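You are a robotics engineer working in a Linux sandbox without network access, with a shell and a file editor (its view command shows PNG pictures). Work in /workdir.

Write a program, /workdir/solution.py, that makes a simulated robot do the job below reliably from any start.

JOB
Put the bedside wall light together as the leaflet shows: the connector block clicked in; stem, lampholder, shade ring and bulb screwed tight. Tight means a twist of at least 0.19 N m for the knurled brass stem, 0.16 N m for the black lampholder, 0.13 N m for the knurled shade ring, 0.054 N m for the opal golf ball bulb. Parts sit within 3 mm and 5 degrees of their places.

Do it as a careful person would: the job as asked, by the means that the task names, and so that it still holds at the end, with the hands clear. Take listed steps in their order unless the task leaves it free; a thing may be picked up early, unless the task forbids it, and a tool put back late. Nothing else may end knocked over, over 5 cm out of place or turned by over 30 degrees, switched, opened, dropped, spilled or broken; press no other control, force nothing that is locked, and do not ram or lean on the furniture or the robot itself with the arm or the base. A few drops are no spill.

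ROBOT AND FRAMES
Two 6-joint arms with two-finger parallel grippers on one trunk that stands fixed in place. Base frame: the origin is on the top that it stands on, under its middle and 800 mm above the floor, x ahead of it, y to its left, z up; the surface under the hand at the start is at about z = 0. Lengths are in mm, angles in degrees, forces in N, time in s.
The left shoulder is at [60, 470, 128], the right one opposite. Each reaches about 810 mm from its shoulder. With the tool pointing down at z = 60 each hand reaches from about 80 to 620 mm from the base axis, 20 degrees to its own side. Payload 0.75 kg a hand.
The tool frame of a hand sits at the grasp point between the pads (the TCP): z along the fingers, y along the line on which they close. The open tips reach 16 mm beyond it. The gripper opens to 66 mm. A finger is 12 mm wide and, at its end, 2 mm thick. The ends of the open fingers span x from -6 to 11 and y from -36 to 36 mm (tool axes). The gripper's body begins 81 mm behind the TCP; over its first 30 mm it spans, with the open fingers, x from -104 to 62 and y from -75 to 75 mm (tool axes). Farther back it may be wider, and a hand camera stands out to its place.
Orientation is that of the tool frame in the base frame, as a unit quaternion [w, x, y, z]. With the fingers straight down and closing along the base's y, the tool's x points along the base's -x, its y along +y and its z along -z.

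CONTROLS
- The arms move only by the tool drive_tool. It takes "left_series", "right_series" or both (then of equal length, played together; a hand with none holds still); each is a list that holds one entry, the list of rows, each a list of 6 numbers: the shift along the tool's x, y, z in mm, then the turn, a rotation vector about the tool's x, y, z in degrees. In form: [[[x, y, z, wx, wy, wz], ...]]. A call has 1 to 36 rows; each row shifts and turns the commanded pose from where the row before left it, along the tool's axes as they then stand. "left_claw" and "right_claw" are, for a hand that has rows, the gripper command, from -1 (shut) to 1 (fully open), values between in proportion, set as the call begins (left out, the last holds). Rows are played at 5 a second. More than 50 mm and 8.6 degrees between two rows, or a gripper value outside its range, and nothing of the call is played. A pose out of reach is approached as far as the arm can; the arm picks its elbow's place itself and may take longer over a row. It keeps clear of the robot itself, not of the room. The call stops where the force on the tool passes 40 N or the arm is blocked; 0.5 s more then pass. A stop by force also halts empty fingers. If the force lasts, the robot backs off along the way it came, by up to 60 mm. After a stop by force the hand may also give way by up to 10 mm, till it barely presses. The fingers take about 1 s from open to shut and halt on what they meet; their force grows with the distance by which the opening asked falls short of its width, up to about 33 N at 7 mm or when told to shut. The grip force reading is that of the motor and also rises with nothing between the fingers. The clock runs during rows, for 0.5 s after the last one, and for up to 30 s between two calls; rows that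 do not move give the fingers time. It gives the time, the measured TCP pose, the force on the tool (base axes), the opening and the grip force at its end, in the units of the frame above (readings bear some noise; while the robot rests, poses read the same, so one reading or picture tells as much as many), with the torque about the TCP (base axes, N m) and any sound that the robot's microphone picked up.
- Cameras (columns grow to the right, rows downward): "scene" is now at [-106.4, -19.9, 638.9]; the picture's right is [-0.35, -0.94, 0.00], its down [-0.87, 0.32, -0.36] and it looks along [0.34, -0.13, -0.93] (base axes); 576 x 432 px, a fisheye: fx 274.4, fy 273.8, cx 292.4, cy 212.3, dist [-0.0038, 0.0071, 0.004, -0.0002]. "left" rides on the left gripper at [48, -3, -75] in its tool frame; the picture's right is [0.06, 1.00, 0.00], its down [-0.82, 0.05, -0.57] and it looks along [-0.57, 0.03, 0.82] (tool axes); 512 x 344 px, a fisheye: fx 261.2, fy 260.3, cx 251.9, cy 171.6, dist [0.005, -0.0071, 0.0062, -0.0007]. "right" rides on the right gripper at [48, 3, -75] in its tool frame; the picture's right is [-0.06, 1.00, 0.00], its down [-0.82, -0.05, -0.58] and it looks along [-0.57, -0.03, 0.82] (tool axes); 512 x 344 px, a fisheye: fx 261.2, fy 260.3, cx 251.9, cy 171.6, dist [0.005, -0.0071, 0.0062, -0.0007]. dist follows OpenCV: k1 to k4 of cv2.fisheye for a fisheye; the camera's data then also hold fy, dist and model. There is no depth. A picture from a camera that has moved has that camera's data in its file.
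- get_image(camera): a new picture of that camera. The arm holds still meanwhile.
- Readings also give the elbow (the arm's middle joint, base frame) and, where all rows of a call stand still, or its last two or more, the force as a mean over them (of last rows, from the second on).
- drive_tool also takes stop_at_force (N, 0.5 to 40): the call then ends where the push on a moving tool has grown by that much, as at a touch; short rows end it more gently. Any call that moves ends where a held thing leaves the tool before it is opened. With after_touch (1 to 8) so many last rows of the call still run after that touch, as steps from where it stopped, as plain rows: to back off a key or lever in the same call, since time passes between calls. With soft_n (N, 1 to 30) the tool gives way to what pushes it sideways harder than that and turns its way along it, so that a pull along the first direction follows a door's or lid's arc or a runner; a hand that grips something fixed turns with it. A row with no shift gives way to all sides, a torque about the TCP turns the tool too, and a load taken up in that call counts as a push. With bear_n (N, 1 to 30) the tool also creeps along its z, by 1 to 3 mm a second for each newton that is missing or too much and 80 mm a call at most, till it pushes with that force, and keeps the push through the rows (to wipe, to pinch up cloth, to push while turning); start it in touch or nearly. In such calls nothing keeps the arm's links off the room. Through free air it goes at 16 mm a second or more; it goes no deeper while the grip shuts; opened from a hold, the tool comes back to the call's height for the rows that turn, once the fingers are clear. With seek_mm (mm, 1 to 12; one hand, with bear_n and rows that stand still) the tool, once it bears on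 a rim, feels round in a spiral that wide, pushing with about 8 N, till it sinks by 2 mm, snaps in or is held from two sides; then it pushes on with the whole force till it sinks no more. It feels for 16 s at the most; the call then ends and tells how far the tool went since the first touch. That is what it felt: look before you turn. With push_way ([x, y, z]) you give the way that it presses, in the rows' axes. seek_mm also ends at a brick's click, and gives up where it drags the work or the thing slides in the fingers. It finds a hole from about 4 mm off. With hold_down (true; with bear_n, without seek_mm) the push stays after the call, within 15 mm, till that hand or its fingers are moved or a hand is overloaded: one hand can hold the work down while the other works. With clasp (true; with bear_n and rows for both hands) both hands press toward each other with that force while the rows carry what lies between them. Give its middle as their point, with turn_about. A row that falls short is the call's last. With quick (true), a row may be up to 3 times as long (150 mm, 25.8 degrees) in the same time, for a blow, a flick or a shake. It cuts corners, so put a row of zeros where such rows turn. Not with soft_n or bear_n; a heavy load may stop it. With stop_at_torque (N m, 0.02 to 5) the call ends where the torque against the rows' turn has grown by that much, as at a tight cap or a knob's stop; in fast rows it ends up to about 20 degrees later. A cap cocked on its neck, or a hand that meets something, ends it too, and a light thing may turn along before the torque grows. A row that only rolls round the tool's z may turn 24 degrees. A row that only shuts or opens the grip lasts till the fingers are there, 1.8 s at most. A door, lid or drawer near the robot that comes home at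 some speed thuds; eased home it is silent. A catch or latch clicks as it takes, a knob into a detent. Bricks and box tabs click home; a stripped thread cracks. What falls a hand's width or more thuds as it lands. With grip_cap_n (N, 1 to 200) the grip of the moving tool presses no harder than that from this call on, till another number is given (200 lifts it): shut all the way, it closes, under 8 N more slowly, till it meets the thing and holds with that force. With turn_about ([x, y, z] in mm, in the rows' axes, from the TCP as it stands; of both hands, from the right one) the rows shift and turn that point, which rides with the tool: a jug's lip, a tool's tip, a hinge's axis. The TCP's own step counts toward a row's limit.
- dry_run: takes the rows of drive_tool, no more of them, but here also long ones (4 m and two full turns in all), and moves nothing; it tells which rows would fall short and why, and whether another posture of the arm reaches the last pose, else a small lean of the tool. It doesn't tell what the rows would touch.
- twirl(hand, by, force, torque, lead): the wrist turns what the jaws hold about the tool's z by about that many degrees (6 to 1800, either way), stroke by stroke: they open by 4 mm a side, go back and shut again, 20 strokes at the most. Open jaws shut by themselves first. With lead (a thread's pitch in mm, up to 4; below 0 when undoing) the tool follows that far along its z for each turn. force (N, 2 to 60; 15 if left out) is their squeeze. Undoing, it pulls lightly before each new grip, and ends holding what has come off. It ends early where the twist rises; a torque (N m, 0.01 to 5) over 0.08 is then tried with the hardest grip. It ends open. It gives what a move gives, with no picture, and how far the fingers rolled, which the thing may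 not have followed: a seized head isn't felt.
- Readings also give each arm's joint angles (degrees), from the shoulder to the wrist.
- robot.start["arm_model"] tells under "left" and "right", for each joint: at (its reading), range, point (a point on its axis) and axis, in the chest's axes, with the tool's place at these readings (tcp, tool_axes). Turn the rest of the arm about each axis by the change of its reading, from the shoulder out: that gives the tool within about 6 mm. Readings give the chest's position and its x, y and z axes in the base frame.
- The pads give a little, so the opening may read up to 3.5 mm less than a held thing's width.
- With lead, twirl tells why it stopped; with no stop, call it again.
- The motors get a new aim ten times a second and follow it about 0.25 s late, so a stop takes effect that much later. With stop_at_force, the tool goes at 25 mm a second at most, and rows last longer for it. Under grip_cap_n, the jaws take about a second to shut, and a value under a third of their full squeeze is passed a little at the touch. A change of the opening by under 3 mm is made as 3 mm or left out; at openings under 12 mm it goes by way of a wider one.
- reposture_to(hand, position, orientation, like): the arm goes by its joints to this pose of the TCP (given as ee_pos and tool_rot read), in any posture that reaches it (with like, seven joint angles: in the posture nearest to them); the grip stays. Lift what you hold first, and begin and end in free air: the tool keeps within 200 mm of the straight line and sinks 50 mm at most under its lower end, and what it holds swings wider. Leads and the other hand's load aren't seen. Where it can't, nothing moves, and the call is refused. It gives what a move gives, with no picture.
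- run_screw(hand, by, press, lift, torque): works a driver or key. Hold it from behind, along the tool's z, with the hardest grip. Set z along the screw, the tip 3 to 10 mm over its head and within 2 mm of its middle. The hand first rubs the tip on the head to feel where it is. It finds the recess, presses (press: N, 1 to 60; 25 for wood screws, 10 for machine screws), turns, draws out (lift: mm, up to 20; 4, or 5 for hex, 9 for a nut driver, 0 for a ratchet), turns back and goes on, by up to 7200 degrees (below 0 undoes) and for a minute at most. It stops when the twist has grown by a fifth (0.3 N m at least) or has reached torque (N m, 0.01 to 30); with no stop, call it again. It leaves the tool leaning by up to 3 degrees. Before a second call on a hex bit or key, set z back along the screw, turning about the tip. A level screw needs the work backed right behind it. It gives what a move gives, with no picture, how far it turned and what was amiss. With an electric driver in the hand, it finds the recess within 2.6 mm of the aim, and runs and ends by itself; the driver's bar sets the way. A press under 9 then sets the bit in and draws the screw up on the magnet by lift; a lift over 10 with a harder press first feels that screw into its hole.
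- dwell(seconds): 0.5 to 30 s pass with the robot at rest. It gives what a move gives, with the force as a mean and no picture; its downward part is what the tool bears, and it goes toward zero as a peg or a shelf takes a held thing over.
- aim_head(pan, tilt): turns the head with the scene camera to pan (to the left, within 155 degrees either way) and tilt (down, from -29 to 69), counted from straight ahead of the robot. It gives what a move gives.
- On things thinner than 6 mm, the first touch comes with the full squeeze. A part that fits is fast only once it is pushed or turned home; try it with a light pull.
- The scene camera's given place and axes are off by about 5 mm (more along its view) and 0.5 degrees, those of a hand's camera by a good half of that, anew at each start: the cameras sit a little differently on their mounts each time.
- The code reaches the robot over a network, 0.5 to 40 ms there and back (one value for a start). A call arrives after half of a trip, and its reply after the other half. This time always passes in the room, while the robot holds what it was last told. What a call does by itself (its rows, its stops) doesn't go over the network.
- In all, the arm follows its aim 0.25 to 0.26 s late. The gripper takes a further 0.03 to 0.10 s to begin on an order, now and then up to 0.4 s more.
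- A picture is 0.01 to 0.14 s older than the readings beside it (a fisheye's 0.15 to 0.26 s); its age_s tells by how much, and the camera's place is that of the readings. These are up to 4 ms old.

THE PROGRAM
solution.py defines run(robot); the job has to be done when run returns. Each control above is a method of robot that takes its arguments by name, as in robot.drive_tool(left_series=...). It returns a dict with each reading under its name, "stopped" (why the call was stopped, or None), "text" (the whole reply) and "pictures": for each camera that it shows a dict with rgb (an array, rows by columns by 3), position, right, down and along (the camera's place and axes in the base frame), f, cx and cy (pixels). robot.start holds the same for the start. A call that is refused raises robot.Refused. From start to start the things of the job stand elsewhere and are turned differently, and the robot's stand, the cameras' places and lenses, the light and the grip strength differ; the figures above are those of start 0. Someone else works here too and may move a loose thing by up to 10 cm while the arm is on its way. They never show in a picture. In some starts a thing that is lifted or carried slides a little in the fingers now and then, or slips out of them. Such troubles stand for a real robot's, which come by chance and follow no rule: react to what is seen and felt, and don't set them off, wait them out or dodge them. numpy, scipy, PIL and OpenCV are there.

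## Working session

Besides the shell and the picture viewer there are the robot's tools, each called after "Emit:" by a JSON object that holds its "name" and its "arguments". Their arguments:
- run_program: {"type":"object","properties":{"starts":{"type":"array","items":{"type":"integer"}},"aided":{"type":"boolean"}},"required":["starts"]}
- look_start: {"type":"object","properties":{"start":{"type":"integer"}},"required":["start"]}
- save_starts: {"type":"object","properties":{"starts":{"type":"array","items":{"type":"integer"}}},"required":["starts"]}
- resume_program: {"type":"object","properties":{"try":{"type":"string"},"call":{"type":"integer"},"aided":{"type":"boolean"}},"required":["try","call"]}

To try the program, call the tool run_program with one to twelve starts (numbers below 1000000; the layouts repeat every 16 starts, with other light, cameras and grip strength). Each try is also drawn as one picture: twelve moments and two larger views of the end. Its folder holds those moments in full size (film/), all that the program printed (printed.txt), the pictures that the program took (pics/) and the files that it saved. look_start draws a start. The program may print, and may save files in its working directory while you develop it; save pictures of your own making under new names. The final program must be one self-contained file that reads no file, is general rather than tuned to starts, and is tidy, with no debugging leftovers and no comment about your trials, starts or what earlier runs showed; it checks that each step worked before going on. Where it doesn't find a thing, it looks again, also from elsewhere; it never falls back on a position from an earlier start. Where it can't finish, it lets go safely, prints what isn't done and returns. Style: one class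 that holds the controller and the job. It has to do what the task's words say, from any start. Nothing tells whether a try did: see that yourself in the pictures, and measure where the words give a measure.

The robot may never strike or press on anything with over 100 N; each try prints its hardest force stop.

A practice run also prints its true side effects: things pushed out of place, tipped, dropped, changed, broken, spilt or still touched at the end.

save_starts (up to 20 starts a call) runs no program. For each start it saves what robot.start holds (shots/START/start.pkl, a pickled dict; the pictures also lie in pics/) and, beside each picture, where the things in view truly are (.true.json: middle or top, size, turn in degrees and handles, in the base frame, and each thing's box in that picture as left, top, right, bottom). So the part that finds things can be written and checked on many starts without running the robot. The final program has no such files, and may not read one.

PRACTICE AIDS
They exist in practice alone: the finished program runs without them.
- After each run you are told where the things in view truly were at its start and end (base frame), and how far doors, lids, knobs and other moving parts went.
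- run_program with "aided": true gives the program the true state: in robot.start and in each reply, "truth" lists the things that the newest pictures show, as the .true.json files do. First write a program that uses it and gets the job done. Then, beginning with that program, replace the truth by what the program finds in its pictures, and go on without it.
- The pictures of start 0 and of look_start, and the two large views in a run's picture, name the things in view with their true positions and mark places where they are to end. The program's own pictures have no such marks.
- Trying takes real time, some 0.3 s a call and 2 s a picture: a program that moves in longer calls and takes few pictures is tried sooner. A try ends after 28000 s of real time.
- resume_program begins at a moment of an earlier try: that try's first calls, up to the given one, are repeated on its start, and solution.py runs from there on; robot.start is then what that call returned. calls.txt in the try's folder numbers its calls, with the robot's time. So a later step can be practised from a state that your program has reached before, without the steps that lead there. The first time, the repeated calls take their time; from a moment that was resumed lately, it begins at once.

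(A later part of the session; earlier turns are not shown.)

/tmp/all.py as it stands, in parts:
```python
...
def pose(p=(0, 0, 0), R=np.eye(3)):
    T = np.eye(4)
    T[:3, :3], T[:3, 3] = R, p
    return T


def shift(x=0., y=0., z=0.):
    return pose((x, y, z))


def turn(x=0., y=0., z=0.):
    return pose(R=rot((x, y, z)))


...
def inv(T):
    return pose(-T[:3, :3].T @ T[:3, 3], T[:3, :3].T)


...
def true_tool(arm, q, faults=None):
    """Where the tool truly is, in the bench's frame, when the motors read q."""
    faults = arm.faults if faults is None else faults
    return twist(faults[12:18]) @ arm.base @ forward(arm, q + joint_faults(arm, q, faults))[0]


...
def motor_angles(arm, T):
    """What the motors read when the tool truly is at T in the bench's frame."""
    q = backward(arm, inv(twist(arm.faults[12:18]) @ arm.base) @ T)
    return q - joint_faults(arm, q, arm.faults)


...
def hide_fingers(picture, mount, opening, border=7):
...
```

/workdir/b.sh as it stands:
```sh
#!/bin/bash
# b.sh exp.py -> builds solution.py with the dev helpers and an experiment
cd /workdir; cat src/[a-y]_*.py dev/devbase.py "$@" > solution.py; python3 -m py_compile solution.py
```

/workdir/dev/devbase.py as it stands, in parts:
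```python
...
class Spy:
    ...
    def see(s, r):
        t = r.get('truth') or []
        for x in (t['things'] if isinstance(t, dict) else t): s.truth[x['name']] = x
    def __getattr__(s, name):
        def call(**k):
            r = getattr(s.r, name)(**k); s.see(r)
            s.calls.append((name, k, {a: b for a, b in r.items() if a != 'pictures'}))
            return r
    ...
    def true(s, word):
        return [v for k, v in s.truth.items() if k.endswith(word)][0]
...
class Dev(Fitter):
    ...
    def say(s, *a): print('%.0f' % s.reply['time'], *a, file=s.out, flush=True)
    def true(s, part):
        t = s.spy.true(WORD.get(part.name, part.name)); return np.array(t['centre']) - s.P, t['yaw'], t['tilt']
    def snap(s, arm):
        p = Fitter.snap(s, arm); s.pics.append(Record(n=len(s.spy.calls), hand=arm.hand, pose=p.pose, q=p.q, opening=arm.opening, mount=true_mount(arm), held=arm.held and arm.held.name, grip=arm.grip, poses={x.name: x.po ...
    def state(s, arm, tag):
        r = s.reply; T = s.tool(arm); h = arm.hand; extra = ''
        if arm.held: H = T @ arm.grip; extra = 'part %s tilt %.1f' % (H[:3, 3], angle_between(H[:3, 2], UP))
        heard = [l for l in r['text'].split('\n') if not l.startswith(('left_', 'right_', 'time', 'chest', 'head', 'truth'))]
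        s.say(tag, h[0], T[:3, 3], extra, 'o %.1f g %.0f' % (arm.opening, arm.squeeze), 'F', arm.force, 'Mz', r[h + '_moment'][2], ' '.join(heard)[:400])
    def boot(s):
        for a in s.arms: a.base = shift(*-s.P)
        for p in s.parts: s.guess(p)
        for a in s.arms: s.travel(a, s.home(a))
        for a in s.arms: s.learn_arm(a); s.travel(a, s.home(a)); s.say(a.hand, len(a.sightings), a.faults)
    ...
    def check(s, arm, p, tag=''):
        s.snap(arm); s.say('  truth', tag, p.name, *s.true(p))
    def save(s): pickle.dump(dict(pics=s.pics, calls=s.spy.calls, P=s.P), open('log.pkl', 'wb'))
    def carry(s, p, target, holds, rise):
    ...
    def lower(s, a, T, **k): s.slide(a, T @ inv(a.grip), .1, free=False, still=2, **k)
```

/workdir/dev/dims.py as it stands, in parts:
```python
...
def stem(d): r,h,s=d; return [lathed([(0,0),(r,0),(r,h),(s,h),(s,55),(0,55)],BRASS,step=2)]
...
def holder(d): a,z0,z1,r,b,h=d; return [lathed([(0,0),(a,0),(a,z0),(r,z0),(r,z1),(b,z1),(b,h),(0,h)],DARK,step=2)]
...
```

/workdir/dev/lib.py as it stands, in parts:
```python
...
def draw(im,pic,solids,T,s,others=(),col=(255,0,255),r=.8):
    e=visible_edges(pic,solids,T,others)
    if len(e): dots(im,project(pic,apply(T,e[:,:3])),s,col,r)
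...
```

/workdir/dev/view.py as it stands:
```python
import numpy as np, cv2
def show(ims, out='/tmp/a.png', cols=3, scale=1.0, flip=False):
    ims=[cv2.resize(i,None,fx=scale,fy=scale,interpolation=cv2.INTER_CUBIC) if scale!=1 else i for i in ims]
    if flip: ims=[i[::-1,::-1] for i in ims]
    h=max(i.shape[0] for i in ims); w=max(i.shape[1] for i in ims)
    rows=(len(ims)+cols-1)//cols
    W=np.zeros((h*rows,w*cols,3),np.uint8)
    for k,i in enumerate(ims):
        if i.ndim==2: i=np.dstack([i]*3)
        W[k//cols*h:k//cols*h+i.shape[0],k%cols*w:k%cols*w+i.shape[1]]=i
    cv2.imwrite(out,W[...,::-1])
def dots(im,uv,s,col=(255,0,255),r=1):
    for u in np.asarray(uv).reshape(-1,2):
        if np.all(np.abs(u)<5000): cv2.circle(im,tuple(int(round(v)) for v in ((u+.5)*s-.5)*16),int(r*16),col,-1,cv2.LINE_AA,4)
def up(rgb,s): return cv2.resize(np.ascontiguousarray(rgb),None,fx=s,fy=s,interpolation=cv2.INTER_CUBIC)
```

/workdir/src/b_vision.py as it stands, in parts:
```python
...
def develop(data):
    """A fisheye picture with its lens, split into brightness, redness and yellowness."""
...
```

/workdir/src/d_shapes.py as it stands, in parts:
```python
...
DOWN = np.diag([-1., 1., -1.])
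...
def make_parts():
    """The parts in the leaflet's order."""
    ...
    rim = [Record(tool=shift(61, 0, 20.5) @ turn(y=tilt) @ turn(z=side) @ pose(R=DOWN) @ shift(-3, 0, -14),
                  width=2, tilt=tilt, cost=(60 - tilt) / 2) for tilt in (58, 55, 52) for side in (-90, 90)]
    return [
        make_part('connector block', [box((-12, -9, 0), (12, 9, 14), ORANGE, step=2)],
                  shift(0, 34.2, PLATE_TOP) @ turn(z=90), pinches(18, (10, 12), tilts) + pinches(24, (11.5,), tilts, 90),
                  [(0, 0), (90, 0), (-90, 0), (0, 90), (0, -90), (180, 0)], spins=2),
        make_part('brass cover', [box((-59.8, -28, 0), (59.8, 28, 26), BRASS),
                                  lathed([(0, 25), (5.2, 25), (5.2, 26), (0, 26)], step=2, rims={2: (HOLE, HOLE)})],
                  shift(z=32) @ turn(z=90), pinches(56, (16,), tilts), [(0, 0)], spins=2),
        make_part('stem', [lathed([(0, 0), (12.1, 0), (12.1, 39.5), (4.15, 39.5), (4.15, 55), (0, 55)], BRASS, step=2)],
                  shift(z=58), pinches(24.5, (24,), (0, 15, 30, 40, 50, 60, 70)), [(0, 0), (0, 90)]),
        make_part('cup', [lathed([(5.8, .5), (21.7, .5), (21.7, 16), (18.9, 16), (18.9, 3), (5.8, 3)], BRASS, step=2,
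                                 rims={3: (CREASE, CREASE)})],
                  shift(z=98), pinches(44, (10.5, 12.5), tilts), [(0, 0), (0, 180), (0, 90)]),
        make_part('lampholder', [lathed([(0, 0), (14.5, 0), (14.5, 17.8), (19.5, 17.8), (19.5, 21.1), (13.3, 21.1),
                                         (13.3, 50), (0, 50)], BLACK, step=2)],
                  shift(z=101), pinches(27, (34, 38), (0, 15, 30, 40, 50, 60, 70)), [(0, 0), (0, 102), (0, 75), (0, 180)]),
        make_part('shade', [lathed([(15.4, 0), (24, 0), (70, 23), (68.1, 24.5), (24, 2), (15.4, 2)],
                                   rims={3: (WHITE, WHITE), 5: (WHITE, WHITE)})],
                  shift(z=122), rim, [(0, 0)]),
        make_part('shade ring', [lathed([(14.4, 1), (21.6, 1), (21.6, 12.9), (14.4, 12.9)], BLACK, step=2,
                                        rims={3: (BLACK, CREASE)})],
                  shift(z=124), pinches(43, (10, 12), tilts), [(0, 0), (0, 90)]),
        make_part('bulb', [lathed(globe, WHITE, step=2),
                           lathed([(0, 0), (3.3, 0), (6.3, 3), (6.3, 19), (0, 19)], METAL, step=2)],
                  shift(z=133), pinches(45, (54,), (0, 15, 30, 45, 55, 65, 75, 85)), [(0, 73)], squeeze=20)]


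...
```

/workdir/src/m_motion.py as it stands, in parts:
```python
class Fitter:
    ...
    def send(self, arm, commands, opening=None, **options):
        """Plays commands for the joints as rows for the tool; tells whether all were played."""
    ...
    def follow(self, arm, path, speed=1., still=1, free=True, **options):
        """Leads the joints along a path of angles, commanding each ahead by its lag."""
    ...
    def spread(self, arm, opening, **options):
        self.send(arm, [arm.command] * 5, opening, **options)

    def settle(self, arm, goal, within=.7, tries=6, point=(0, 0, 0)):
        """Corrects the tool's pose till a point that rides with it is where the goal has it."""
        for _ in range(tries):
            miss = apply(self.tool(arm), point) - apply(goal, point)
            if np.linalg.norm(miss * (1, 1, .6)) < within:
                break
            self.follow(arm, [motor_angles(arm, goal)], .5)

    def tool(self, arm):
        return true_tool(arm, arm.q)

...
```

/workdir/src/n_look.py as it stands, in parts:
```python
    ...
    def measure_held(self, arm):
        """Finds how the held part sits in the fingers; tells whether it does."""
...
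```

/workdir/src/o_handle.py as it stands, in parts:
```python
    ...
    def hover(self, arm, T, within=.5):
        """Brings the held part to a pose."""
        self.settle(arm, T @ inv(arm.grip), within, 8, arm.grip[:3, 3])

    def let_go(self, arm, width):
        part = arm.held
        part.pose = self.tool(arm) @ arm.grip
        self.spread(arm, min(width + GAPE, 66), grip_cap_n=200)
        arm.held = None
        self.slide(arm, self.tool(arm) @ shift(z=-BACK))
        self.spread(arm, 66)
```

View /workdir/runs/008_start0/film.png

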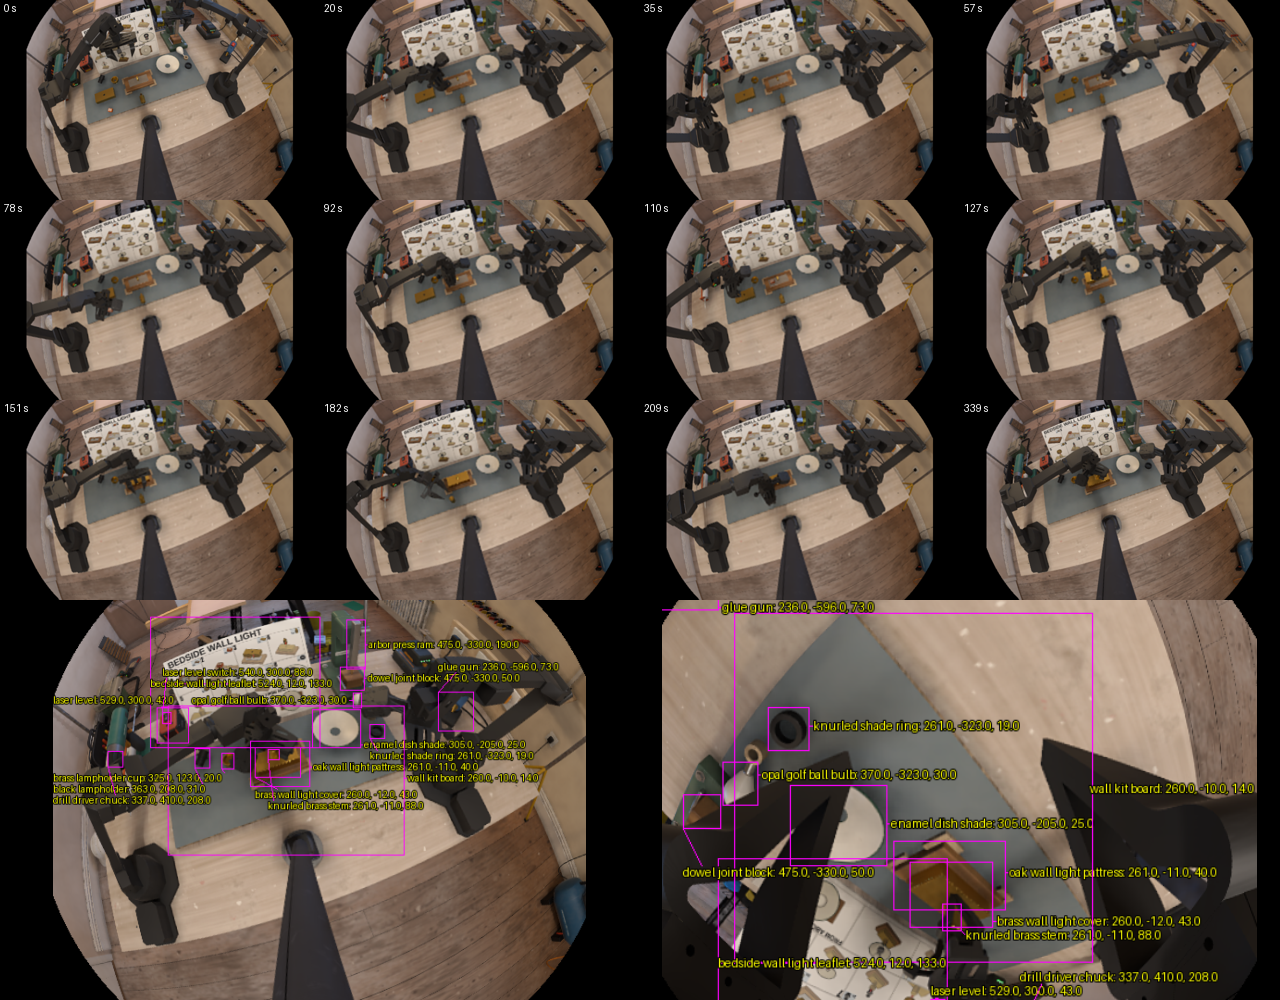

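```bash
cd /workdir
cat > /tmp/l.py <<'E'
exec(open('/workdir/dev/lib.py').read())
D=pickle.load(open('runs/008_start0/log.pkl','rb')); last=None
for i,(n,k,r) in enumerate(D['calls']):
    t=r.get('truth') or []
    for x in (t['things'] if isinstance(t,dict) else t):
        if x['name']=='black lampholder' and (x['centre'],x['yaw'])!=last: last=(x['centre'],x['yaw']); print(i+1,n,last)
print([ (p.n,p.held) for p in D['pics']][12:26])
print([r['text'] for n,k,r in D['calls'] if n=='twirl'][0][-700:].split('truth')[0], [k for k in [r for n,k,r in D['calls'] if n=='twirl'][0] if 'left' not in k and 'right' not in k])
print([{a:b for a,b in r.items() if a in('heard','sound')} for n,k,r in D['calls'] if 'snap' in r['text']])
E
python3 /tmp/l.py
```

```text
1 drive_tool ([361.0, 205.0, 31.0], 139.0)
56 drive_tool ([363.0, 208.0, 31.0], 97.0)
[(31, None), (34, None), (41, 'connector block'), (43, 'connector block'), (45, 'connector block'), (47, 'connector block'), (49, 'connector block'), (51, 'connector block'), (53, 'connector block'), (55, 'connector block'), (59, None), (62, None), (65, None), (73, 'brass cover')]
ft_mean force: [-0.89, 2.67, 0.78]
left_moment: [-0.14, -0.03, 0.01]
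left_opening: 66.0
left_grasp_force: 0.0
left_joint angles: [68.3, 36.1, 0.0, 65.4, -3.7, 78.4, -111.9]
left_elbow: [143.0, 260.9, 335.0]
right_ee_pos: [71.7, -262.2, 230.7]
right_tool_rot: [0.004, -0.499, 0.866, 0.005]
right_wrist_force: [0.5, 0.2, 0.7]
right_mean force: [-0.07, 0.46, 0.06]
right_moment: [-0.01, -0.02, 0.0]
right_opening: 66.0
right_grasp_force: 0.0
right_joint angles: [87.0, -29.1, 0.0, 116.9, -0.1, 91.5, 27.0]
right_elbow: [54.8, -564.1, 418.8]
chest position: [-0.0, -0.1, 128.1]
chest axes: [[1.0, 0.0, 0.0], [0.0, 1.0, 0.0], [0.0, 0.0, 1.0]]
head pan, tilt: [-20.4, 68.8]
fingers rolled: 202.0
strokes: 4 ['stopped', 'text', 'time', 'chest position', 'chest axes', 'head pan, tilt', 'fingers rolled', 'strokes', 'truth']
[{'heard': 'snap'}]
```

```bash
cd /workdir && python3 - <<'E'
s=open('src/d_shapes.py').read()
s=s.replace("shift(z=32) @ turn(z=90)","shift(z=30) @ turn(z=90)").replace("shift(z=58)","shift(z=56)").replace("shift(z=98)","shift(z=96)").replace("shift(z=101)","shift(z=99)").replace("shift(z=122)","shift(z=120)").replace("shift(z=124)","shift(z=122)").replace("shift(z=133)","shift(z=131)")
open('src/d_shapes.py','w').write(s)
s=open('dev/devbase.py').read()
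s=s.replace("if not l.startswith(('left_', 'right_', 'time', 'chest', 'head', 'truth'))]","if not l.startswith(('left', 'right', 'time', 'chest', 'head', 'truth'))]")
s+='''    def rolled(s, a, q, by):
        return q + np.r_[0, 0, 0, 0, 0, a.sense * by]
    def stroke(s, a, p, by, drop, grip, stop, tag=''):
        """one stroke from where the hand is"""
        s.send(a, [a.command] * 7, 0, grip_cap_n=grip); q0 = a.q.copy()
        goal = s.rolled(a, motor_angles(a, shift(z=-drop) @ s.tool(a)), by)
        s.follow(a, [goal], 1.4, still=3, free=False, stop_at_torque=stop)
        s.state(a, 'stroke %s %.0f' % (tag, a.sense * (a.q[5] - q0[5]))); return bool(s.reply['stopped'])
    def upright(s, a, z, roll, xy=(0, 0)):
        q = motor_angles(a, pose((*xy, z), DOWN)); q[5] = a.sense * roll; return q
    def screw(s, a, p, width, pitch, grip, stop, n, height):
        for i in range(n):
            if i:
                s.spread(a, min(66, width + 10)); s.snap(a); c, yaw, tilt = s.true(p); s.say('   truth', c, yaw, tilt, s.spy.true('pattress')['centre'], s.spy.true('pattress')['tilt'])
                z = c[2] - p.middle[2] + height + 10; s.follow(a, [s.upright(a, z, -165, c[:2])], 1.5); s.settle(a, true_tool(a, s.upright(a, z, -165, c[:2])), .8)
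            if s.stroke(a, p, 330, pitch + (3 if i == 0 else .5), grip, stop): return True
    def tighten(s, a, p, grip, upto, step=1.):
        s.send(a, [a.command] * 7, 0, grip_cap_n=grip); q0 = a.q[5]
        for i in range(40):
            s.send(a, [s.rolled(a, a.command, step)] * 4); m = -s.reply[a.hand + '_moment'][2]
            s.say('   tight', '%.2f' % (a.sense * (a.q[5] - q0)), '%.2f' % (a.sense * (a.command[5] - a.q[5])), m, s.reply.get('heard', ''))
            if abs(m) > upto: break
    def insert(s, a, plan, p, above, to):
        z = (shift(z=above) @ p.seat @ plan.hold.tool)[2, 3]
        s.follow(a, [s.upright(a, z + 6, -165)]); f = s.measure_held(a); s.say('held', f.x, '%.2f %d' % (f.share, f.count))
        H = true_tool(a, s.upright(a, z, -165)) @ a.grip; T = pose((0, 0, p.seat[2, 3] + above), H[:3, :3])
        s.hover(a, T); s.state(a, 'hover'); s.check(a, p)
        s.lower(a, shift(z=to - above) @ T); s.state(a, 'down'); s.check(a, p)
    def drop_on(s, p, rise, above, width, over=2):
        a, plan = s.carry(p, p.seat, p.holds, rise)
        s.hover(a, shift(z=above) @ plan.end); s.state(a, 'hover'); s.check(a, p)
        s.lower(a, shift(z=-over) @ plan.end); s.state(a, 'down'); s.check(a, p)
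        if p.name == 'connector block': s.send(a, [a.command] * 10, bear_n=25); s.state(a, 'bear')
        s.let_go(a, width); s.check(a, p)
    def stand(s, p, width):
        a, plan = s.carry(p, shift(-100, 60, 12), p.holds, 25)
        s.hover(a, shift(z=6) @ plan.end); s.lower(a, shift(z=-1) @ plan.end); s.state(a, 'down'); s.let_go(a, width); s.check(a, p)
'''
open('dev/devbase.py','w').write(s)
E
cat > dev/x4.py <<'E'
def run(robot):
    f = Dev(robot)
    try:
        f.boot(); block, cover, stem, cup, holder, shade, ring, bulb = f.parts
        axial = lambda p: [h for h in p.holds if h.tilt == 0][:1]
        f.drop_on(block, 42, 8, 18); f.drop_on(cover, 42, 20, 56)
        f.stand(stem, 25)
        a, plan = f.carry(stem, stem.seat, axial(stem), 25); f.insert(a, plan, stem, 16, 5)
        f.screw(a, stem, 25, 1, 15, .12, 12, 24); f.tighten(a, stem, 200, .3); f.let_go(a, 25); f.check(a, stem); stem.pose = stem.seat
        f.drop_on(cup, 30, 19, 44)
        f.stand(holder, 27)
        a, plan = f.carry(holder, holder.seat, axial(holder), 28); f.insert(a, plan, holder, 18, 5)
        f.screw(a, holder, 27, 1, 15, .12, 14, 34); f.tighten(a, holder, 200, .25); f.let_go(a, 27); f.check(a, holder); holder.pose = holder.seat
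        f.drop_on(shade, 45, 35, 2)
    finally: f.save()
E
./b.sh dev/x4.py
```

```text
(no output)
```

Emit:
{"name": "run_program", "arguments": {"starts": [0], "aided": true}}

```text
start 0: the program ran to its end; ended at 959 s after 433 calls; force stops 3, the hardest at 49 N; side effects: none; picture: runs/009_start0/film.png
truly, at the start (base frame, mm): brass wall light cover middle [245.0, 200.0, 25.0], turned -90.0 degrees; brass lampholder cup middle [325.0, 123.0, 20.0], turned -23.0 degrees; enamel dish shade middle [305.0, -205.0, 25.0], turned -90.0 degrees; lever connector block middle [151.0, 187.0, 19.0], turned -117.0 degrees; knurled brass stem middle [154.0, 0.0, 25.0], turned -1.0 degrees; black lampholder middle [361.0, 205.0, 31.0], turned 139.0 degrees; knurled shade ring middle [261.0, -323.0, 19.0], turned -8.0 degrees; opal golf ball bulb middle [370.0, -323.0, 30.0], turned 170.0 degrees; arbor press ram middle [475.0, -330.0, 190.0], slid to -0.0 (shut 0.0, open 40.0); fluted dowel middle [475.0, -330.0, 82.0], slid to 0.0 (shut 0.0, open 25.0); arbor press lever middle [525.0, -378.0, 308.0], turned to -0.0 degrees (shut 0.0, open 100.0); oak wall light pattress middle [260.0, -10.0, 40.0], turned -90.0 degrees; dowel joint block middle [475.0, -330.0, 50.0], turned -90.0 degrees; wall kit board middle [260.0, -10.0, 14.0], turned -90.0 degrees; bedside wall light leaflet middle [524.0, 12.0, 133.0], turned -90.0 degrees; glue gun switch middle [250.0, -620.0, 149.0], turned to -8.0 degrees (shut -8.0, open 8.0)
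truly, at the end (base frame, mm): brass wall light cover middle [263.0, -15.0, 43.0], turned -90.0 degrees; brass lampholder cup middle [364.0, 42.0, 20.0], turned -24.0 degrees; enamel dish shade middle [257.0, -9.0, 97.0], turned 101.0 degrees; knurled brass stem middle [262.0, -14.0, 83.0], turned -176.0 degrees; black lampholder middle [354.0, 173.0, 31.0], turned 22.0 degrees; knurled shade ring middle [262.0, -326.0, 19.0], turned -8.0 degrees; opal golf ball bulb middle [371.0, -326.0, 30.0], turned 171.0 degrees; oak wall light pattress middle [262.0, -14.0, 40.0], turned -90.0 degrees; bedside wall light leaflet middle [524.0, 12.0, 133.0], turned -90.0 degrees; wall kit board middle [261.0, -14.0, 14.0], turned -90.0 degrees; arbor press ram middle [475.0, -330.0, 190.0], slid to -0.0 (shut 0.0, open 40.0); drill driver chuck middle [337.0, 410.0, 208.0], turned to -0.0 degrees (shut 0.0, open 360.0); dowel joint block middle [475.0, -330.0, 50.0], turned -90.0 degrees; arbor press lever middle [525.0, -378.0, 308.0], turned to -0.0 degrees (shut 0.0, open 100.0); drill driver trigger middle [432.0, 410.0, 160.0], slid to -0.0 (shut 0.0, open 8.0); laser level switch middle [540.0, 300.0, 88.0], turned to -8.0 degrees (shut -8.0, open 8.0)
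truly, parts that move: arbor press ram slides from 0 (shut) to 40 (open) mm: -0 at the start, -0 to -0 on the way, -0 at the end; fluted dowel slides from 0 (shut) to 25 (open) mm: 0 at the start, 0 to 0 on the way, 0 at the end; arbor press lever turns from 0 (shut) to 100 (open) degrees: -0 at the start, -0 to -0 on the way, -0 at the end; glue gun switch turns from -8 (shut) to 8 (open) degrees: -8 at the start, -8 to -8 on the way, -8 at the end; drill driver trigger slides from 0 (shut) to 8 (open) mm: -0 at the start, -0 to -0 on the way, -0 at the end; glue gun trigger slides from 0 (shut) to 12 (open) mm: -0 at the start, -0 to -0 on the way, -0 at the end; drill driver battery release button slides from 0 (shut) to 4 (open) mm: -0 at the start, -0 to -0 on the way, -0 at the end; laser level switch turns from -8 (shut) to 8 (open) degrees: -8 at the start, -8 to -8 on the way, -8 at the end
```

```bash
cd /workdir && grep -v "^[0-9]* \(located\|travel\|held\)" runs/009_start0/log.txt | sed -n '18,200p' | sed 's/part \[[^]]*\] tilt [0-9.]* //' | cut -c1-230
```

```text
138 plan stem ('left', 60, np.float64(12.3)) 1.1s
154 picked [-0.33 -0.09 -0.77  0.03  0.53  0.3 ] 0.85 l [-103.78   10.51   58.94] o 24.2 g 33 F [-0.8 -1.5 -5.7] Mz 0.05 stops so far: 1, the hardest at 40 N
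174 down l [-91.75  66.38  45.32] o 24.2 g 33 F [ 1.  -0.1  1.5] Mz -0.14 stops so far: 1, the hardest at 40 N
179   truth  stem [-98.  59.  40.] 45.0 0
186 plan stem ('left', 0, np.float64(1.0)) 0.4s
204 picked [ 0.06 -0.24 -0.11  0.41 -0.42 -0.03] 0.64 l [-97.8   57.3   72.42] o 8.4 g 33 F [-0.5 -0.6  0.1] Mz -0.01 stops so far: 1, the hardest at 40 N stopped in row 7 (left hand): the held thing left the tool; the commanded p
226 hover l [  2.1   -3.95 119.38] o 8.4 g 33 F [ 0.4 -2.   3.7] Mz -0.01 stops so far: 3, the hardest at 49 N stopped in row 4 (left hand): the force on the tool passed its limit at 46 N (the readings are from after the stop); th
226   truth  stem [ 2. -4. 89.] -169.0 0
229 down l [  2.06  -3.82 119.35] o 8.4 g 33 F [-5.1 11.  14.6] Mz -0.07 stops so far: 3, the hardest at 49 N
229   truth  stem [ 2. -4. 89.] -169.0 0
243 stroke  330 l [  1.75  -3.61 118.71] o 8.7 g 18 F [ 1.  -2.6  5.3] Mz 0.03 stops so far: 3, the hardest at 49 N
245    truth [ 2. -4. 88.] -132.0 0 [262.0, -14.0, 40.0] 0
274 stroke  329 l [ 1.45 -3.29 90.08] o 24.2 g 13 F [ 2.2 -5.5  8.9] Mz 0.06 stops so far: 3, the hardest at 49 N
276    truth [ 1. -3. 87.] -99.0 0 [261.0, -13.0, 40.0] 0
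300 stroke  330 l [ 1.86 -3.11 92.67] o 23.9 g 13 F [-2.6  5.7  0.2] Mz 0.03 stops so far: 3, the hardest at 49 N
302    truth [ 2. -3. 85.] -68.0 0 [262.0, -13.0, 40.0] 0
325 stroke  330 l [ 1.88 -3.65 87.84] o 24.2 g 12 F [-2.9  6.1  0.2] Mz 0.05 stops so far: 3, the hardest at 49 N
327    truth [ 2. -4. 84.] -39.0 0 [262.0, -14.0, 40.0] 0
346 stroke  144 l [ 0.57 -2.71 90.23] o 24.2 g 16 F [-2.5  5.1 -0.3] Mz -0.17 stops so far: 3, the hardest at 49 N stopped in row 21 (left hand): the torque grew by the amount asked; the commanded pose is now the measured one
349    tight -0.04 1.39 -0.1 
351    tight 0.36 2.00 -0.24 
352    tight 1.29 2.06 -0.21 
353    tight 2.25 2.10 -0.21 
355    tight 3.08 2.27 -0.3 
356    tight 3.65 2.70 -0.32 
362   truth  stem [ 1. -4. 83.] -177.0 0
366 plan cup ('left', 0, np.float64(3.2)) 2.0s
381 picked [-0.79 -0.13 -0.    0.08  0.03  0.01] 0.04 l [ 65.1  131.39  59.45] o 0.0 g 26 F [ 0.1 -0.4 -5.4] Mz -0.01 stops so far: 3, the hardest at 49 N
393 hover l [  2.03  -1.17 136.07] o 0.0 g 26 F [-1.1  1.8 -3.6] Mz 0.04 stops so far: 3, the hardest at 49 N
393   truth  cup [99. 60. 20.] -24.0 0
396 down l [  3.35  -1.24 128.46] o 0.0 g 26 F [-0.5 -2.7 12. ] Mz 0.0 stops so far: 3, the hardest at 49 N
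396   truth  cup [99. 60. 20.] -24.0 0
402   truth  cup [99. 60. 20.] -24.0 0
408 plan lampholder ('left', 60, np.float64(14.7)) 0.8s
426 picked [ 0.64 -1.17  0.64 -0.56 -0.71  0.23] 0.76 l [ 88.18 223.43  63.33] o 26.4 g 33 F [ 1.1 -1.6 -4.6] Mz -0.13 stops so far: 3, the hardest at 49 N
444 down l [-94.19  70.25  55.33] o 26.4 g 33 F [0.1 0.9 5.2] Mz 0.07 stops so far: 3, the hardest at 49 N
450   truth  lampholder [-102.   53.   37.] 86.0 0
457 plan lampholder ('left', 0, np.float64(3.8)) 0.4s
475 picked [0.05 2.48 0.34 0.29 0.18 0.01] 0.69 l [-103.23   53.47   84.59] o 26.4 g 33 F [ 0.2 -0.9 -4.8] Mz -0.01 stops so far: 3, the hardest at 49 N
490 hover l [  0.78   1.36 160.58] o 26.0 g 33 F [ 0.2 -1.5  2.9] Mz -0.01 stops so far: 3, the hardest at 49 N
490   truth  lampholder [  2.   0. 141.] -102.0 1
493 down l [  0.17   2.14 155.06] o 26.0 g 34 F [  4.9 -10.4   6. ] Mz -0.03 stops so far: 3, the hardest at 49 N
493   truth  lampholder [  1.   0. 136.] -102.0 1
506 stroke  330 l [  0.48   2.56 154.91] o 26.4 g 17 F [ 3.7 -8.7  1.2] Mz 0.03 stops so far: 3, the hardest at 49 N
507    truth [  1.   8. 128.] -88.0 28 [261.0, -14.0, 40.0] 0
535 stroke  330 l [  0.34   8.44 147.93] o 0.0 g 26 F [-0.1  0.4 -2.6] Mz 0.02 stops so far: 3, the hardest at 49 N
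537    truth [115. 165.  31.] 99.0 102 [262.0, -13.0, 40.0] 0
564 stroke  329 l [113.69 167.28  49.35] o 2.2 g 18 F [-1.2 -0.2  5.2] Mz 0.06 stops so far: 3, the hardest at 49 N
566    truth [104. 184.  31.] 149.0 102 [262.0, -13.0, 40.0] 0
594 stroke  330 l [105.18 185.21  47.75] o 0.0 g 26 F [-0.6 -0.3  2.2] Mz -0.01 stops so far: 3, the hardest at 49 N
596    truth [ 54. 173.  30.] 130.0 101 [262.0, -13.0, 40.0] 0
621 stroke  330 l [ 55.21 173.39  48.73] o 0.0 g 20 F [ 0.5 -0.2  2.2] Mz 0.0 stops so far: 3, the hardest at 49 N
623    truth [ 43. 133.  30.] 119.0 101 [262.0, -13.0, 40.0] 0
650 stroke  330 l [ 42.58 132.68  45.75] o 0.0 g 12 F [-0.4  0.3  1. ] Mz 0.02 stops so far: 3, the hardest at 49 N
652    truth [ 80. 111.  30.] 120.0 101 [262.0, -13.0, 40.0] 0
682 stroke  330 l [ 78.23 111.74  43.87] o 0.0 g 0 F [-1.3  0.5 -0.7] Mz 0.0 stops so far: 3, the hardest at 49 N
684    truth [113. 147.  31.] -125.0 102 [262.0, -13.0, 40.0] 0
710 stroke  330 l [114.3  144.55  50.37] o 0.0 g 20 F [-2.5  3.7  0.9] Mz 0.01 stops so far: 3, the hardest at 49 N
712    truth [110. 180.  31.] -154.0 103 [262.0, -13.0, 40.0] 0
738 stroke  330 l [110.54 182.28  47.83] o 0.0 g 0 F [-2.9  3.3  0.9] Mz 0.04 stops so far: 3, the hardest at 49 N
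740    truth [ 70. 196.  30.] 110.0 102 [262.0, -13.0, 40.0] 0
765 stroke  330 l [ 68.56 197.05  48.13] o 0.0 g 20 F [ 0.  -1.   2.4] Mz 0.02 stops so far: 3, the hardest at 49 N
767    truth [ 50. 156.  30.] 56.0 101 [262.0, -13.0, 40.0] 0
794 stroke  330 l [ 50.66 155.17  45.56] o 0.0 g 0 F [-0.6  0.9  1.2] Mz 0.01 stops so far: 3, the hardest at 49 N
796    truth [ 62. 109.  30.] 78.0 101 [262.0, -13.0, 40.0] 0
823 stroke  330 l [ 62.63 110.91  47.  ] o 0.0 g 26 F [-0.8  0.3  0.6] Mz -0.01 stops so far: 3, the hardest at 49 N
825    truth [108. 105.  30.] 36.0 101 [262.0, -13.0, 40.0] 0
851 stroke  330 l [106.38 104.44  44.53] o 0.0 g 0 F [-2.1  3.5  0.8] Mz 0.05 stops so far: 3, the hardest at 49 N
853    truth [121. 149.  31.] 40.0 102 [262.0, -13.0, 40.0] 0
879 stroke  330 l [122.   149.59  49.93] o 0.0 g 20 F [-0.8 -0.3  1.6] Mz 0.01 stops so far: 3, the hardest at 49 N
882    tight 1.01 0.32 -0.02 
884    tight 2.05 0.27 0.02 
885    tight 2.89 0.43 -0.01 
886    tight 4.22 0.10 -0.02 
888    tight 5.08 0.24 -0.04 
889    tight 6.11 0.22 -0.02 
890    tight 6.93 0.40 -0.02 
891    tight 7.02 1.31 -0.13 
893    tight 7.00 2.33 -0.24 
894    tight 6.98 3.35 -0.33 
900   truth  lampholder [ 94. 183.  31.] 22.0 102
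910 plan shade ('right', 58, np.float64(6.3)) 1.0s
932 picked [-1.57  0.91 -0.39  0.3   0.   -0.  ] 0.59 r [ -10.41 -146.61   66.08] o 2.2 g 32 F [ 0.1  0.8 -5.7] Mz 0.07 stops so far: 3, the hardest at 49 N
949 hover r [ 64.65 -31.55 183.25] o 2.2 g 33 F [-1.6 -0.7 -4.9] Mz -0.15 stops so far: 3, the hardest at 49 N
949   truth  shade [ -3.   3. 169.] 105.0 2
953 down r [ 65.46 -31.53 149.11] o 2.2 g 33 F [1.8 1.6 1.9] Mz 0.08 stops so far: 3, the hardest at 49 N
953   truth  shade [ -1.   2. 133.] 106.0 2
959   truth  shade [-3.  1. 97.] 101.0 34
```

```bash
cd /workdir
grep -h "stopped\|bear" runs/009_start0/log.txt | head -4 | cut -c1-700; grep -n "held\|located" runs/009_start0/log.txt | sed -n '7,30p' | cut -c1-170
cat > /tmp/l.py <<'E'
exec(open('/workdir/dev/lib.py').read())
D=pickle.load(open('runs/009_start0/log.pkl','rb')); last={}
for i,(n,k,r) in enumerate(D['calls']):
    if r.get('stopped') or r.get('heard'): print(i+1,r.get('time'),n,r.get('heard'),r.get('stopped'),r.get('left_opening'))
    t=r.get('truth') or []
    for x in (t['things'] if isinstance(t,dict) else t):
        if x['name'] in('brass lampholder cup','wall kit board','black lampholder') and i<230 and (x['centre'],x['yaw'])!=last.get(x['name']): last[x['name']]=(x['centre'],x['yaw']); print('   ',i+1,n,x['name'],x['centre'],x['yaw'])
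E
python3 /tmp/l.py | cut -c1-250
```

```text
97 bear l [ 0.62 32.02 51.77] part [ 0.83 33.65 30.9 ] tilt 1.1 o 16.7 g 33 F [-1.6  5.4 24.4] Mz 0.0 heard: snap
204 picked [ 0.06 -0.24 -0.11  0.41 -0.42 -0.03] 0.64 l [-97.8   57.3   72.42] part [-98.25  59.77  38.3 ] tilt 0.9 o 8.4 g 33 F [-0.5 -0.6  0.1] Mz -0.01 stops so far: 1, the hardest at 40 N stopped in row 7 (left hand): the held thing left the tool; the commanded pose is now the measured one
226 hover l [  2.1   -3.95 119.38] part [ 0.82 -1.06 86.96] tilt 4.4 o 8.4 g 33 F [ 0.4 -2.   3.7] Mz -0.01 stops so far: 3, the hardest at 49 N stopped in row 4 (left hand): the force on the tool passed its limit at 46 N (the readings are from after the stop); the commanded pose is now the measured one
346 stroke  144 l [ 0.57 -2.71 90.23] part [ 3.83 -4.65 57.88] tilt 5.5 o 24.2 g 16 F [-2.5  5.1 -0.3] Mz -0.17 stops so far: 3, the hardest at 49 N stopped in row 21 (left hand): the torque grew by the amount asked; the commanded pose is now the measured one
26:137 located stem [ 0.03  0.24 -0.35  0.03  1.01 -3.38] 0.77
29:154 held [ 0.44 -0.02  0.99  0.1   1.52 -0.18] 0.75 60 truth [-106.   10.   51.] -79.0 90 mine [-107.81   10.61   49.18]
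31:165 held [ 0.19  0.08  0.47 -0.14  1.19  0.27] 0.63 60 truth [-97.  62.  65.] 45.0 3 mine [-99.69  60.61  64.59]
34:185 located stem [-0.05  0.85 -0.26 -0.69  1.17  0.  ] 0.58
36:204 picked [ 0.06 -0.24 -0.11  0.41 -0.42 -0.03] 0.64 l [-97.8   57.3   72.42] part [-98.25  59.77  38.3 ] tilt 0.9 o 8.4 g 33 F [-0.5 -0.6  0.1] Mz -0.01 stops so far
37:204 held [-1.44  0.28 -0.73 -0.58 -2.25 -0.01] 0.54 19 truth [-99.  60.  40.] 49.0 1 mine [-97.2   58.31  66.49]
39:207 held [-0.67 -0.61 -0.44  1.28 -1.38  0.07] 0.68 17 truth [-4.  2. 96.] 49.0 1 mine [ -2.34  -1.14 122.83]
40:215 held [-1.14  0.69 -0.47 -1.2  -2.02 -0.09] 0.40 13
61:365 located cup [-0.93  1.71 -0.39 -0.33 -1.1   0.  ] 0.82
64:381 held [-0.03  0.   -0.01  0.    0.03  0.  ] 0.00 63 truth [99. 60. 20.] -24.0 0 mine [ 63.23 131.48  47.13]
66:385 held [-0.04 -0.37  0.64  0.63 -2.14  0.01] 0.14 65 truth [99. 60. 20.] -24.0 0 mine [ -2.93  -2.41 134.2 ]
72:406 located lampholder [-1.74  1.02  0.08  0.87  1.07 -2.21] 0.71
75:426 held [ 1.02 -0.33  1.43 -0.    9.57 -0.03] 0.45 106 truth [103. 214.  58.] 99.0 102 mine [103.65 213.84  58.74]
77:438 held [-0.05 -0.11  0.88 -0.03  1.06  0.07] 0.42 99 truth [-100.   62.   61.] 86.0 9 mine [-101.47   60.02   62.09]
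80:456 located lampholder [-1.29 -0.41  1.29 -0.16 -0.28 -0.01] 0.57
83:475 held [-0.59 -0.23  1.1   0.26  0.27  0.  ] 0.96 43 truth [-103.   54.   66.] 86.0 0 mine [-103.18   55.3    66.18]
85:479 held [ 0.13 -0.03 -0.13 -0.12 -0.    0.  ] 0.81 43 truth [  0.  -1. 153.] 90.0 1 mine [ -0.34   1.25 153.34]
86:486 held [-0.18  0.14  0.21 -0.42  0.16  0.  ] 0.84 43
129:909 located shade [-0.81  1.05 -1.13 -0.04  0.1   0.  ] 0.99
132:932 held [ 0.5  -0.88 -0.02 -0.23 -2.12 -0.86] 0.39 86 truth [  46. -198.   49.] -90.0 3 mine [  43.18 -195.07   50.1 ]
134:946 held [ 0.57 -2.61  0.46  2.22  1.31  0.62] 0.65 86 truth [ -1.   1. 173.] 106.0 5 mine [  2.02  -2.12 172.16]
    1 drive_tool brass lampholder cup [325.0, 123.0, 20.0] -23.0
    1 drive_tool black lampholder [361.0, 205.0, 31.0] 139.0
    1 drive_tool wall kit board [260.0, -10.0, 14.0] -90.0
54 97.4 drive_tool snap None 16.7
55 98.1 drive_tool None stopped in row 1 (left hand): the force on the tool passed its limit at 40 N (the readings are from after the stop); the commanded pose is now the measured one 30.7
121 204.2 drive_tool None stopped in row 7 (left hand): the held thing left the tool; the commanded pose is now the measured one 8.4
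    125 drive_tool black lampholder [363.0, 208.0, 31.0] 97.0
    127 drive_tool brass lampholder cup [325.0, 122.0, 20.0] -23.0
    127 drive_tool black lampholder [363.0, 207.0, 31.0] 97.0
    127 drive_tool wall kit board [260.0, -11.0, 14.0] -90.0
    128 drive_tool brass lampholder cup [326.0, 121.0, 20.0] -23.0
    128 drive_tool black lampholder [364.0, 206.0, 31.0] 97.0
    128 drive_tool wall kit board [261.0, -12.0, 14.0] -90.0
129 219.0 drive_tool None stopped in row 4 (left hand): the force on the tool passed its limit at 49 N (the readings are from after the stop); the commanded pose is now the measured one 8.4
    129 drive_tool brass lampholder cup [326.0, 120.0, 20.0] -23.0
    129 drive_tool black lampholder [364.0, 205.0, 31.0] 97.0
    129 drive_tool wall kit board [261.0, -13.0, 14.0] -90.0
134 225.7 drive_tool None stopped in row 4 (left hand): the force on the tool passed its limit at 46 N (the readings are from after the stop); the commanded pose is now the measured one 8.4
176 346.2 drive_tool None stopped in row 21 (left hand): the torque grew by the amount asked; the commanded pose is now the measured one 24.2
    192 drive_tool brass lampholder cup [353.0, 62.0, 20.0] -24.0
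    194 drive_tool brass lampholder cup [359.0, 50.0, 20.0] -24.0
    229 drive_tool black lampholder [364.0, 204.0, 30.0] 98.0
    230 drive_tool black lampholder [363.0, 204.0, 58.0] 99.0
```

```bash
cd /workdir && ls runs/009_start0/pics | grep png | tr '\n' ' ' | cut -c1-300; cat >> dev/lib.py <<'E'
from PIL import Image
def load_run(run):
    D=pickle.load(open(f'/workdir/runs/{run}/log.pkl','rb'))
    for r in D['pics']:
        b=f'/workdir/runs/{run}/pics/{r.n:03d}_{r.hand}'; r.file=b
    return D
def load_pic(r):
    d=json.load(open(r.file+'.json')); d['rgb']=np.array(Image.open(r.file+'.png').convert('RGB')); p=develop(d); p.pose=r.pose
    if r.hand!='scene': p.q=r.q; hide_fingers(p,r.mount,r.opening)
    return p
PARTS={p.name:p for p in make_parts()}
def overlay(r,names=None,s=1.5,gamma=.6):
    p=load_pic(r); im=up((255*(p.rgb/255)**gamma).astype(np.uint8),s)
    for n,T in r.poses.items():
        if T is not None and (names is None or n in names): draw(im,p,PARTS[n].solids,inv(p.pose)@T,s)
    cv2.drawContours(im,[(c*s).astype(np.int32) for c in cv2.findContours(p.hidden,1,1)[0]],-1,(0,255,0),1)
    im=np.ascontiguousarray(im[::-1,::-1]) if r.hand!='scene' else im; cv2.putText(im,str(r.n),(5,20),0,.6,(255,255,0),2); return im
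E
cat > /tmp/l.py <<'E'
exec(open('/workdir/dev/lib.py').read())
D=load_run('009_start0'); sel=[]
for h in ('connector block','brass cover','stem','lampholder','shade'):
    rs=[r for r in D['pics'] if r.held==h]; print(h,[r.n for r in rs])
    sel+={'connector block':rs[1:2],'brass cover':rs[:2],'stem':rs[:2],'lampholder':rs[:4]+rs[5:6],'shade':rs[:2]}[h]
show([overlay(r,[r.held],1.1) for r in sel],cols=3)
E
python3 /tmp/l.py
```

```text
000_left.png 000_right.png 000_scene.png 005_left.png 008_left.png 011_left.png 013_left.png 016_left.png 018_left.png 022_right.png 025_right.png 028_right.png 030_right.png 033_right.png 035_right.png 040_left.png 044_left.png 051_left.png 054_left.png 064_left.png 066_left.png 072_left.png 076_le
connector block [40, 42, 51, 53]
brass cover [70, 72, 77, 79]
stem [95, 98, 122, 124, 126, 135, 137, 142, 155, 163, 170]
lampholder [231, 234, 255, 257, 259, 264, 266, 271, 282, 290, 301, 309, 319, 331, 340, 348, 356, 365, 375, 383]
shade [420, 423, 427, 429]Traceback (most recent call last):
  File "/tmp/l.py", line 6, in <module>
    show([overlay(r,[r.held],1.1) for r in sel],cols=3)
          ~~~~~~~^^^^^^^^^^^^^^^^
  File "<string>", line 72, in overlay
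  File "<string>", line 67, in load_pic
FileNotFoundError: [Errno 2] No such file or directory: '/workdir/runs/009_start0/pics/042_left.json'
```

View /tmp/a.png

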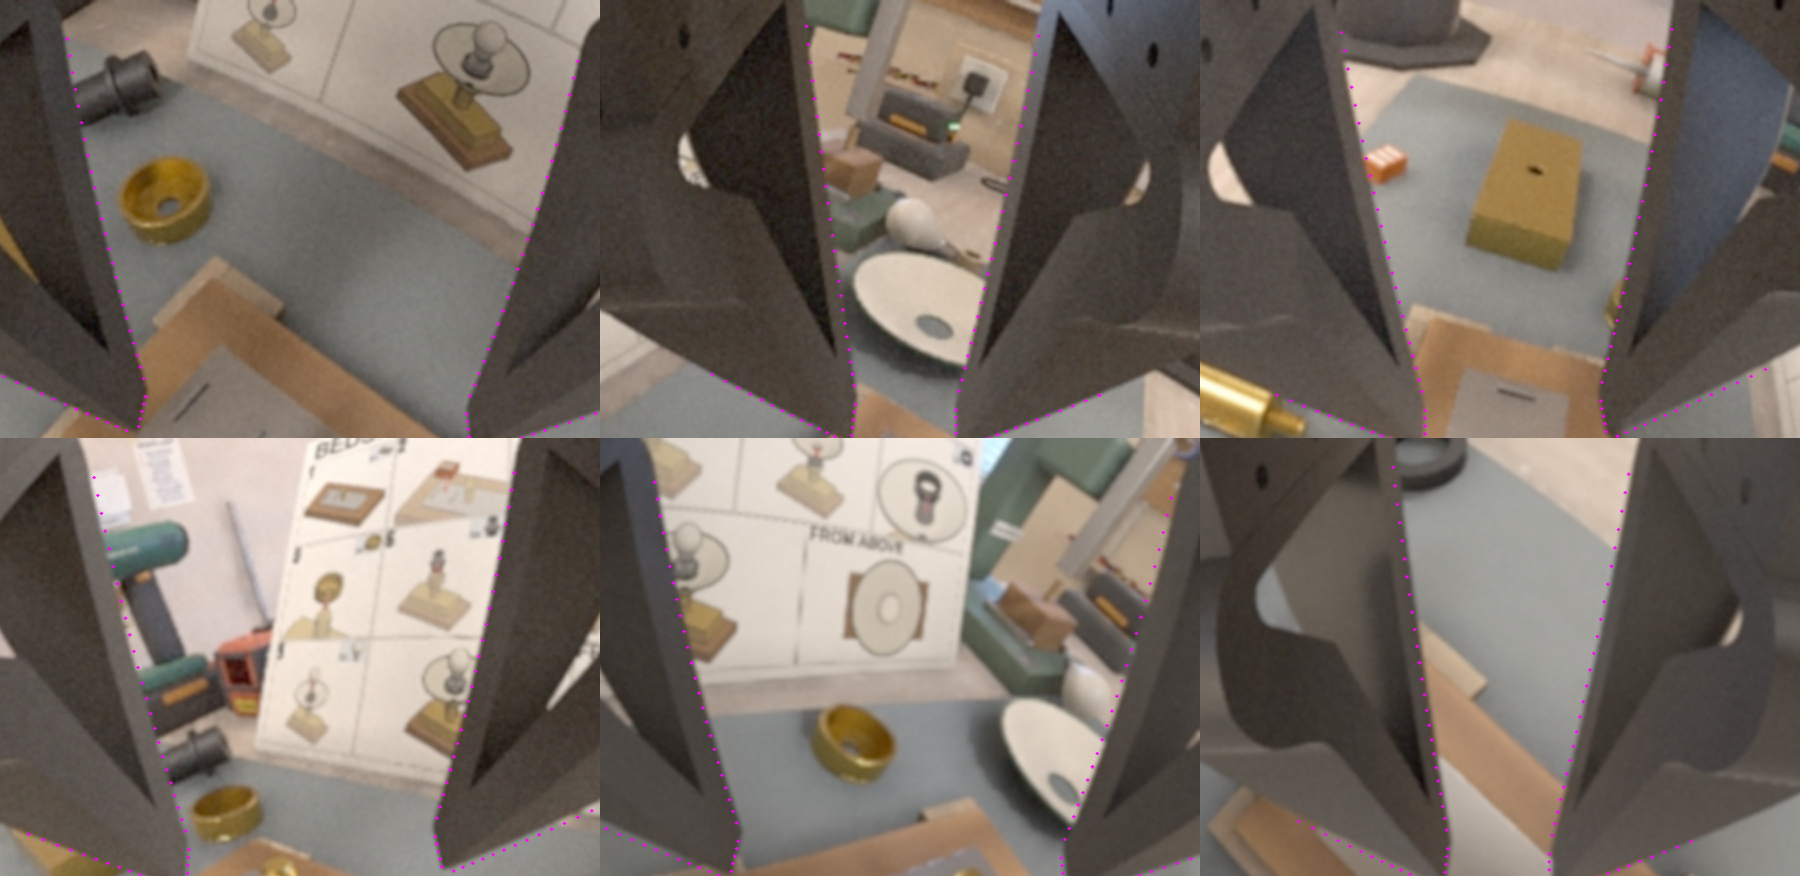

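```bash
cd /workdir && df -h . | tail -1 && python3 - <<'E'
s=open('dev/lib.py').read()
s=s.replace("""    d=json.load(open(r.file+'.json')); d['rgb']=np.array(Image.open(r.file+'.png').convert('RGB')); p=develop(d); p.pose=r.pose""",
"""    if hasattr(r,'png'): d=dict(r.data); d['rgb']=cv2.imdecode(r.png,1)
    else: d=json.load(open(r.file+'.json')); d['rgb']=np.array(Image.open(r.file+'.png').convert('RGB'))
    p=develop(d); p.pose=r.pose""")
open('dev/lib.py','w').write(s)
s=open('dev/devbase.py').read()
s=s.replace("r = getattr(s.r, name)(**k); s.see(r)","r = getattr(s.r, name)(**k); s.see(r)\n            if name == 'get_image': s.last = r['pictures'][k['camera']]")
s=s.replace("Record(n=len(s.spy.calls), hand","Record(png=cv2.imencode('.png', s.spy.last['rgb'])[1], data={k: v for k, v in s.spy.last.items() if k != 'rgb'}, n=len(s.spy.calls), hand")
open('dev/devbase.py','w').write(s)
E
cat > /tmp/l.py <<'E'
exec(open('/workdir/dev/lib.py').read())
import os
D=load_run('009_start0'); sel=[r for r in D['pics'] if os.path.exists(r.file+'.png') and r.held and (r.n<270 or r.n>400)]
print([(r.n,r.held) for r in sel])
sel=[r for r in sel if r.n not in (40,79,124,126,135,137,142,155,163)]
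show([overlay(r,[r.held],1.1) for r in sel[:9]],cols=3)
E
python3 /tmp/l.py
```

```text
/dev/vda        252G  2.3G   79G   3% /
[(40, 'connector block'), (51, 'connector block'), (72, 'brass cover'), (79, 'brass cover'), (95, 'stem'), (137, 'stem'), (255, 'lampholder')]
```

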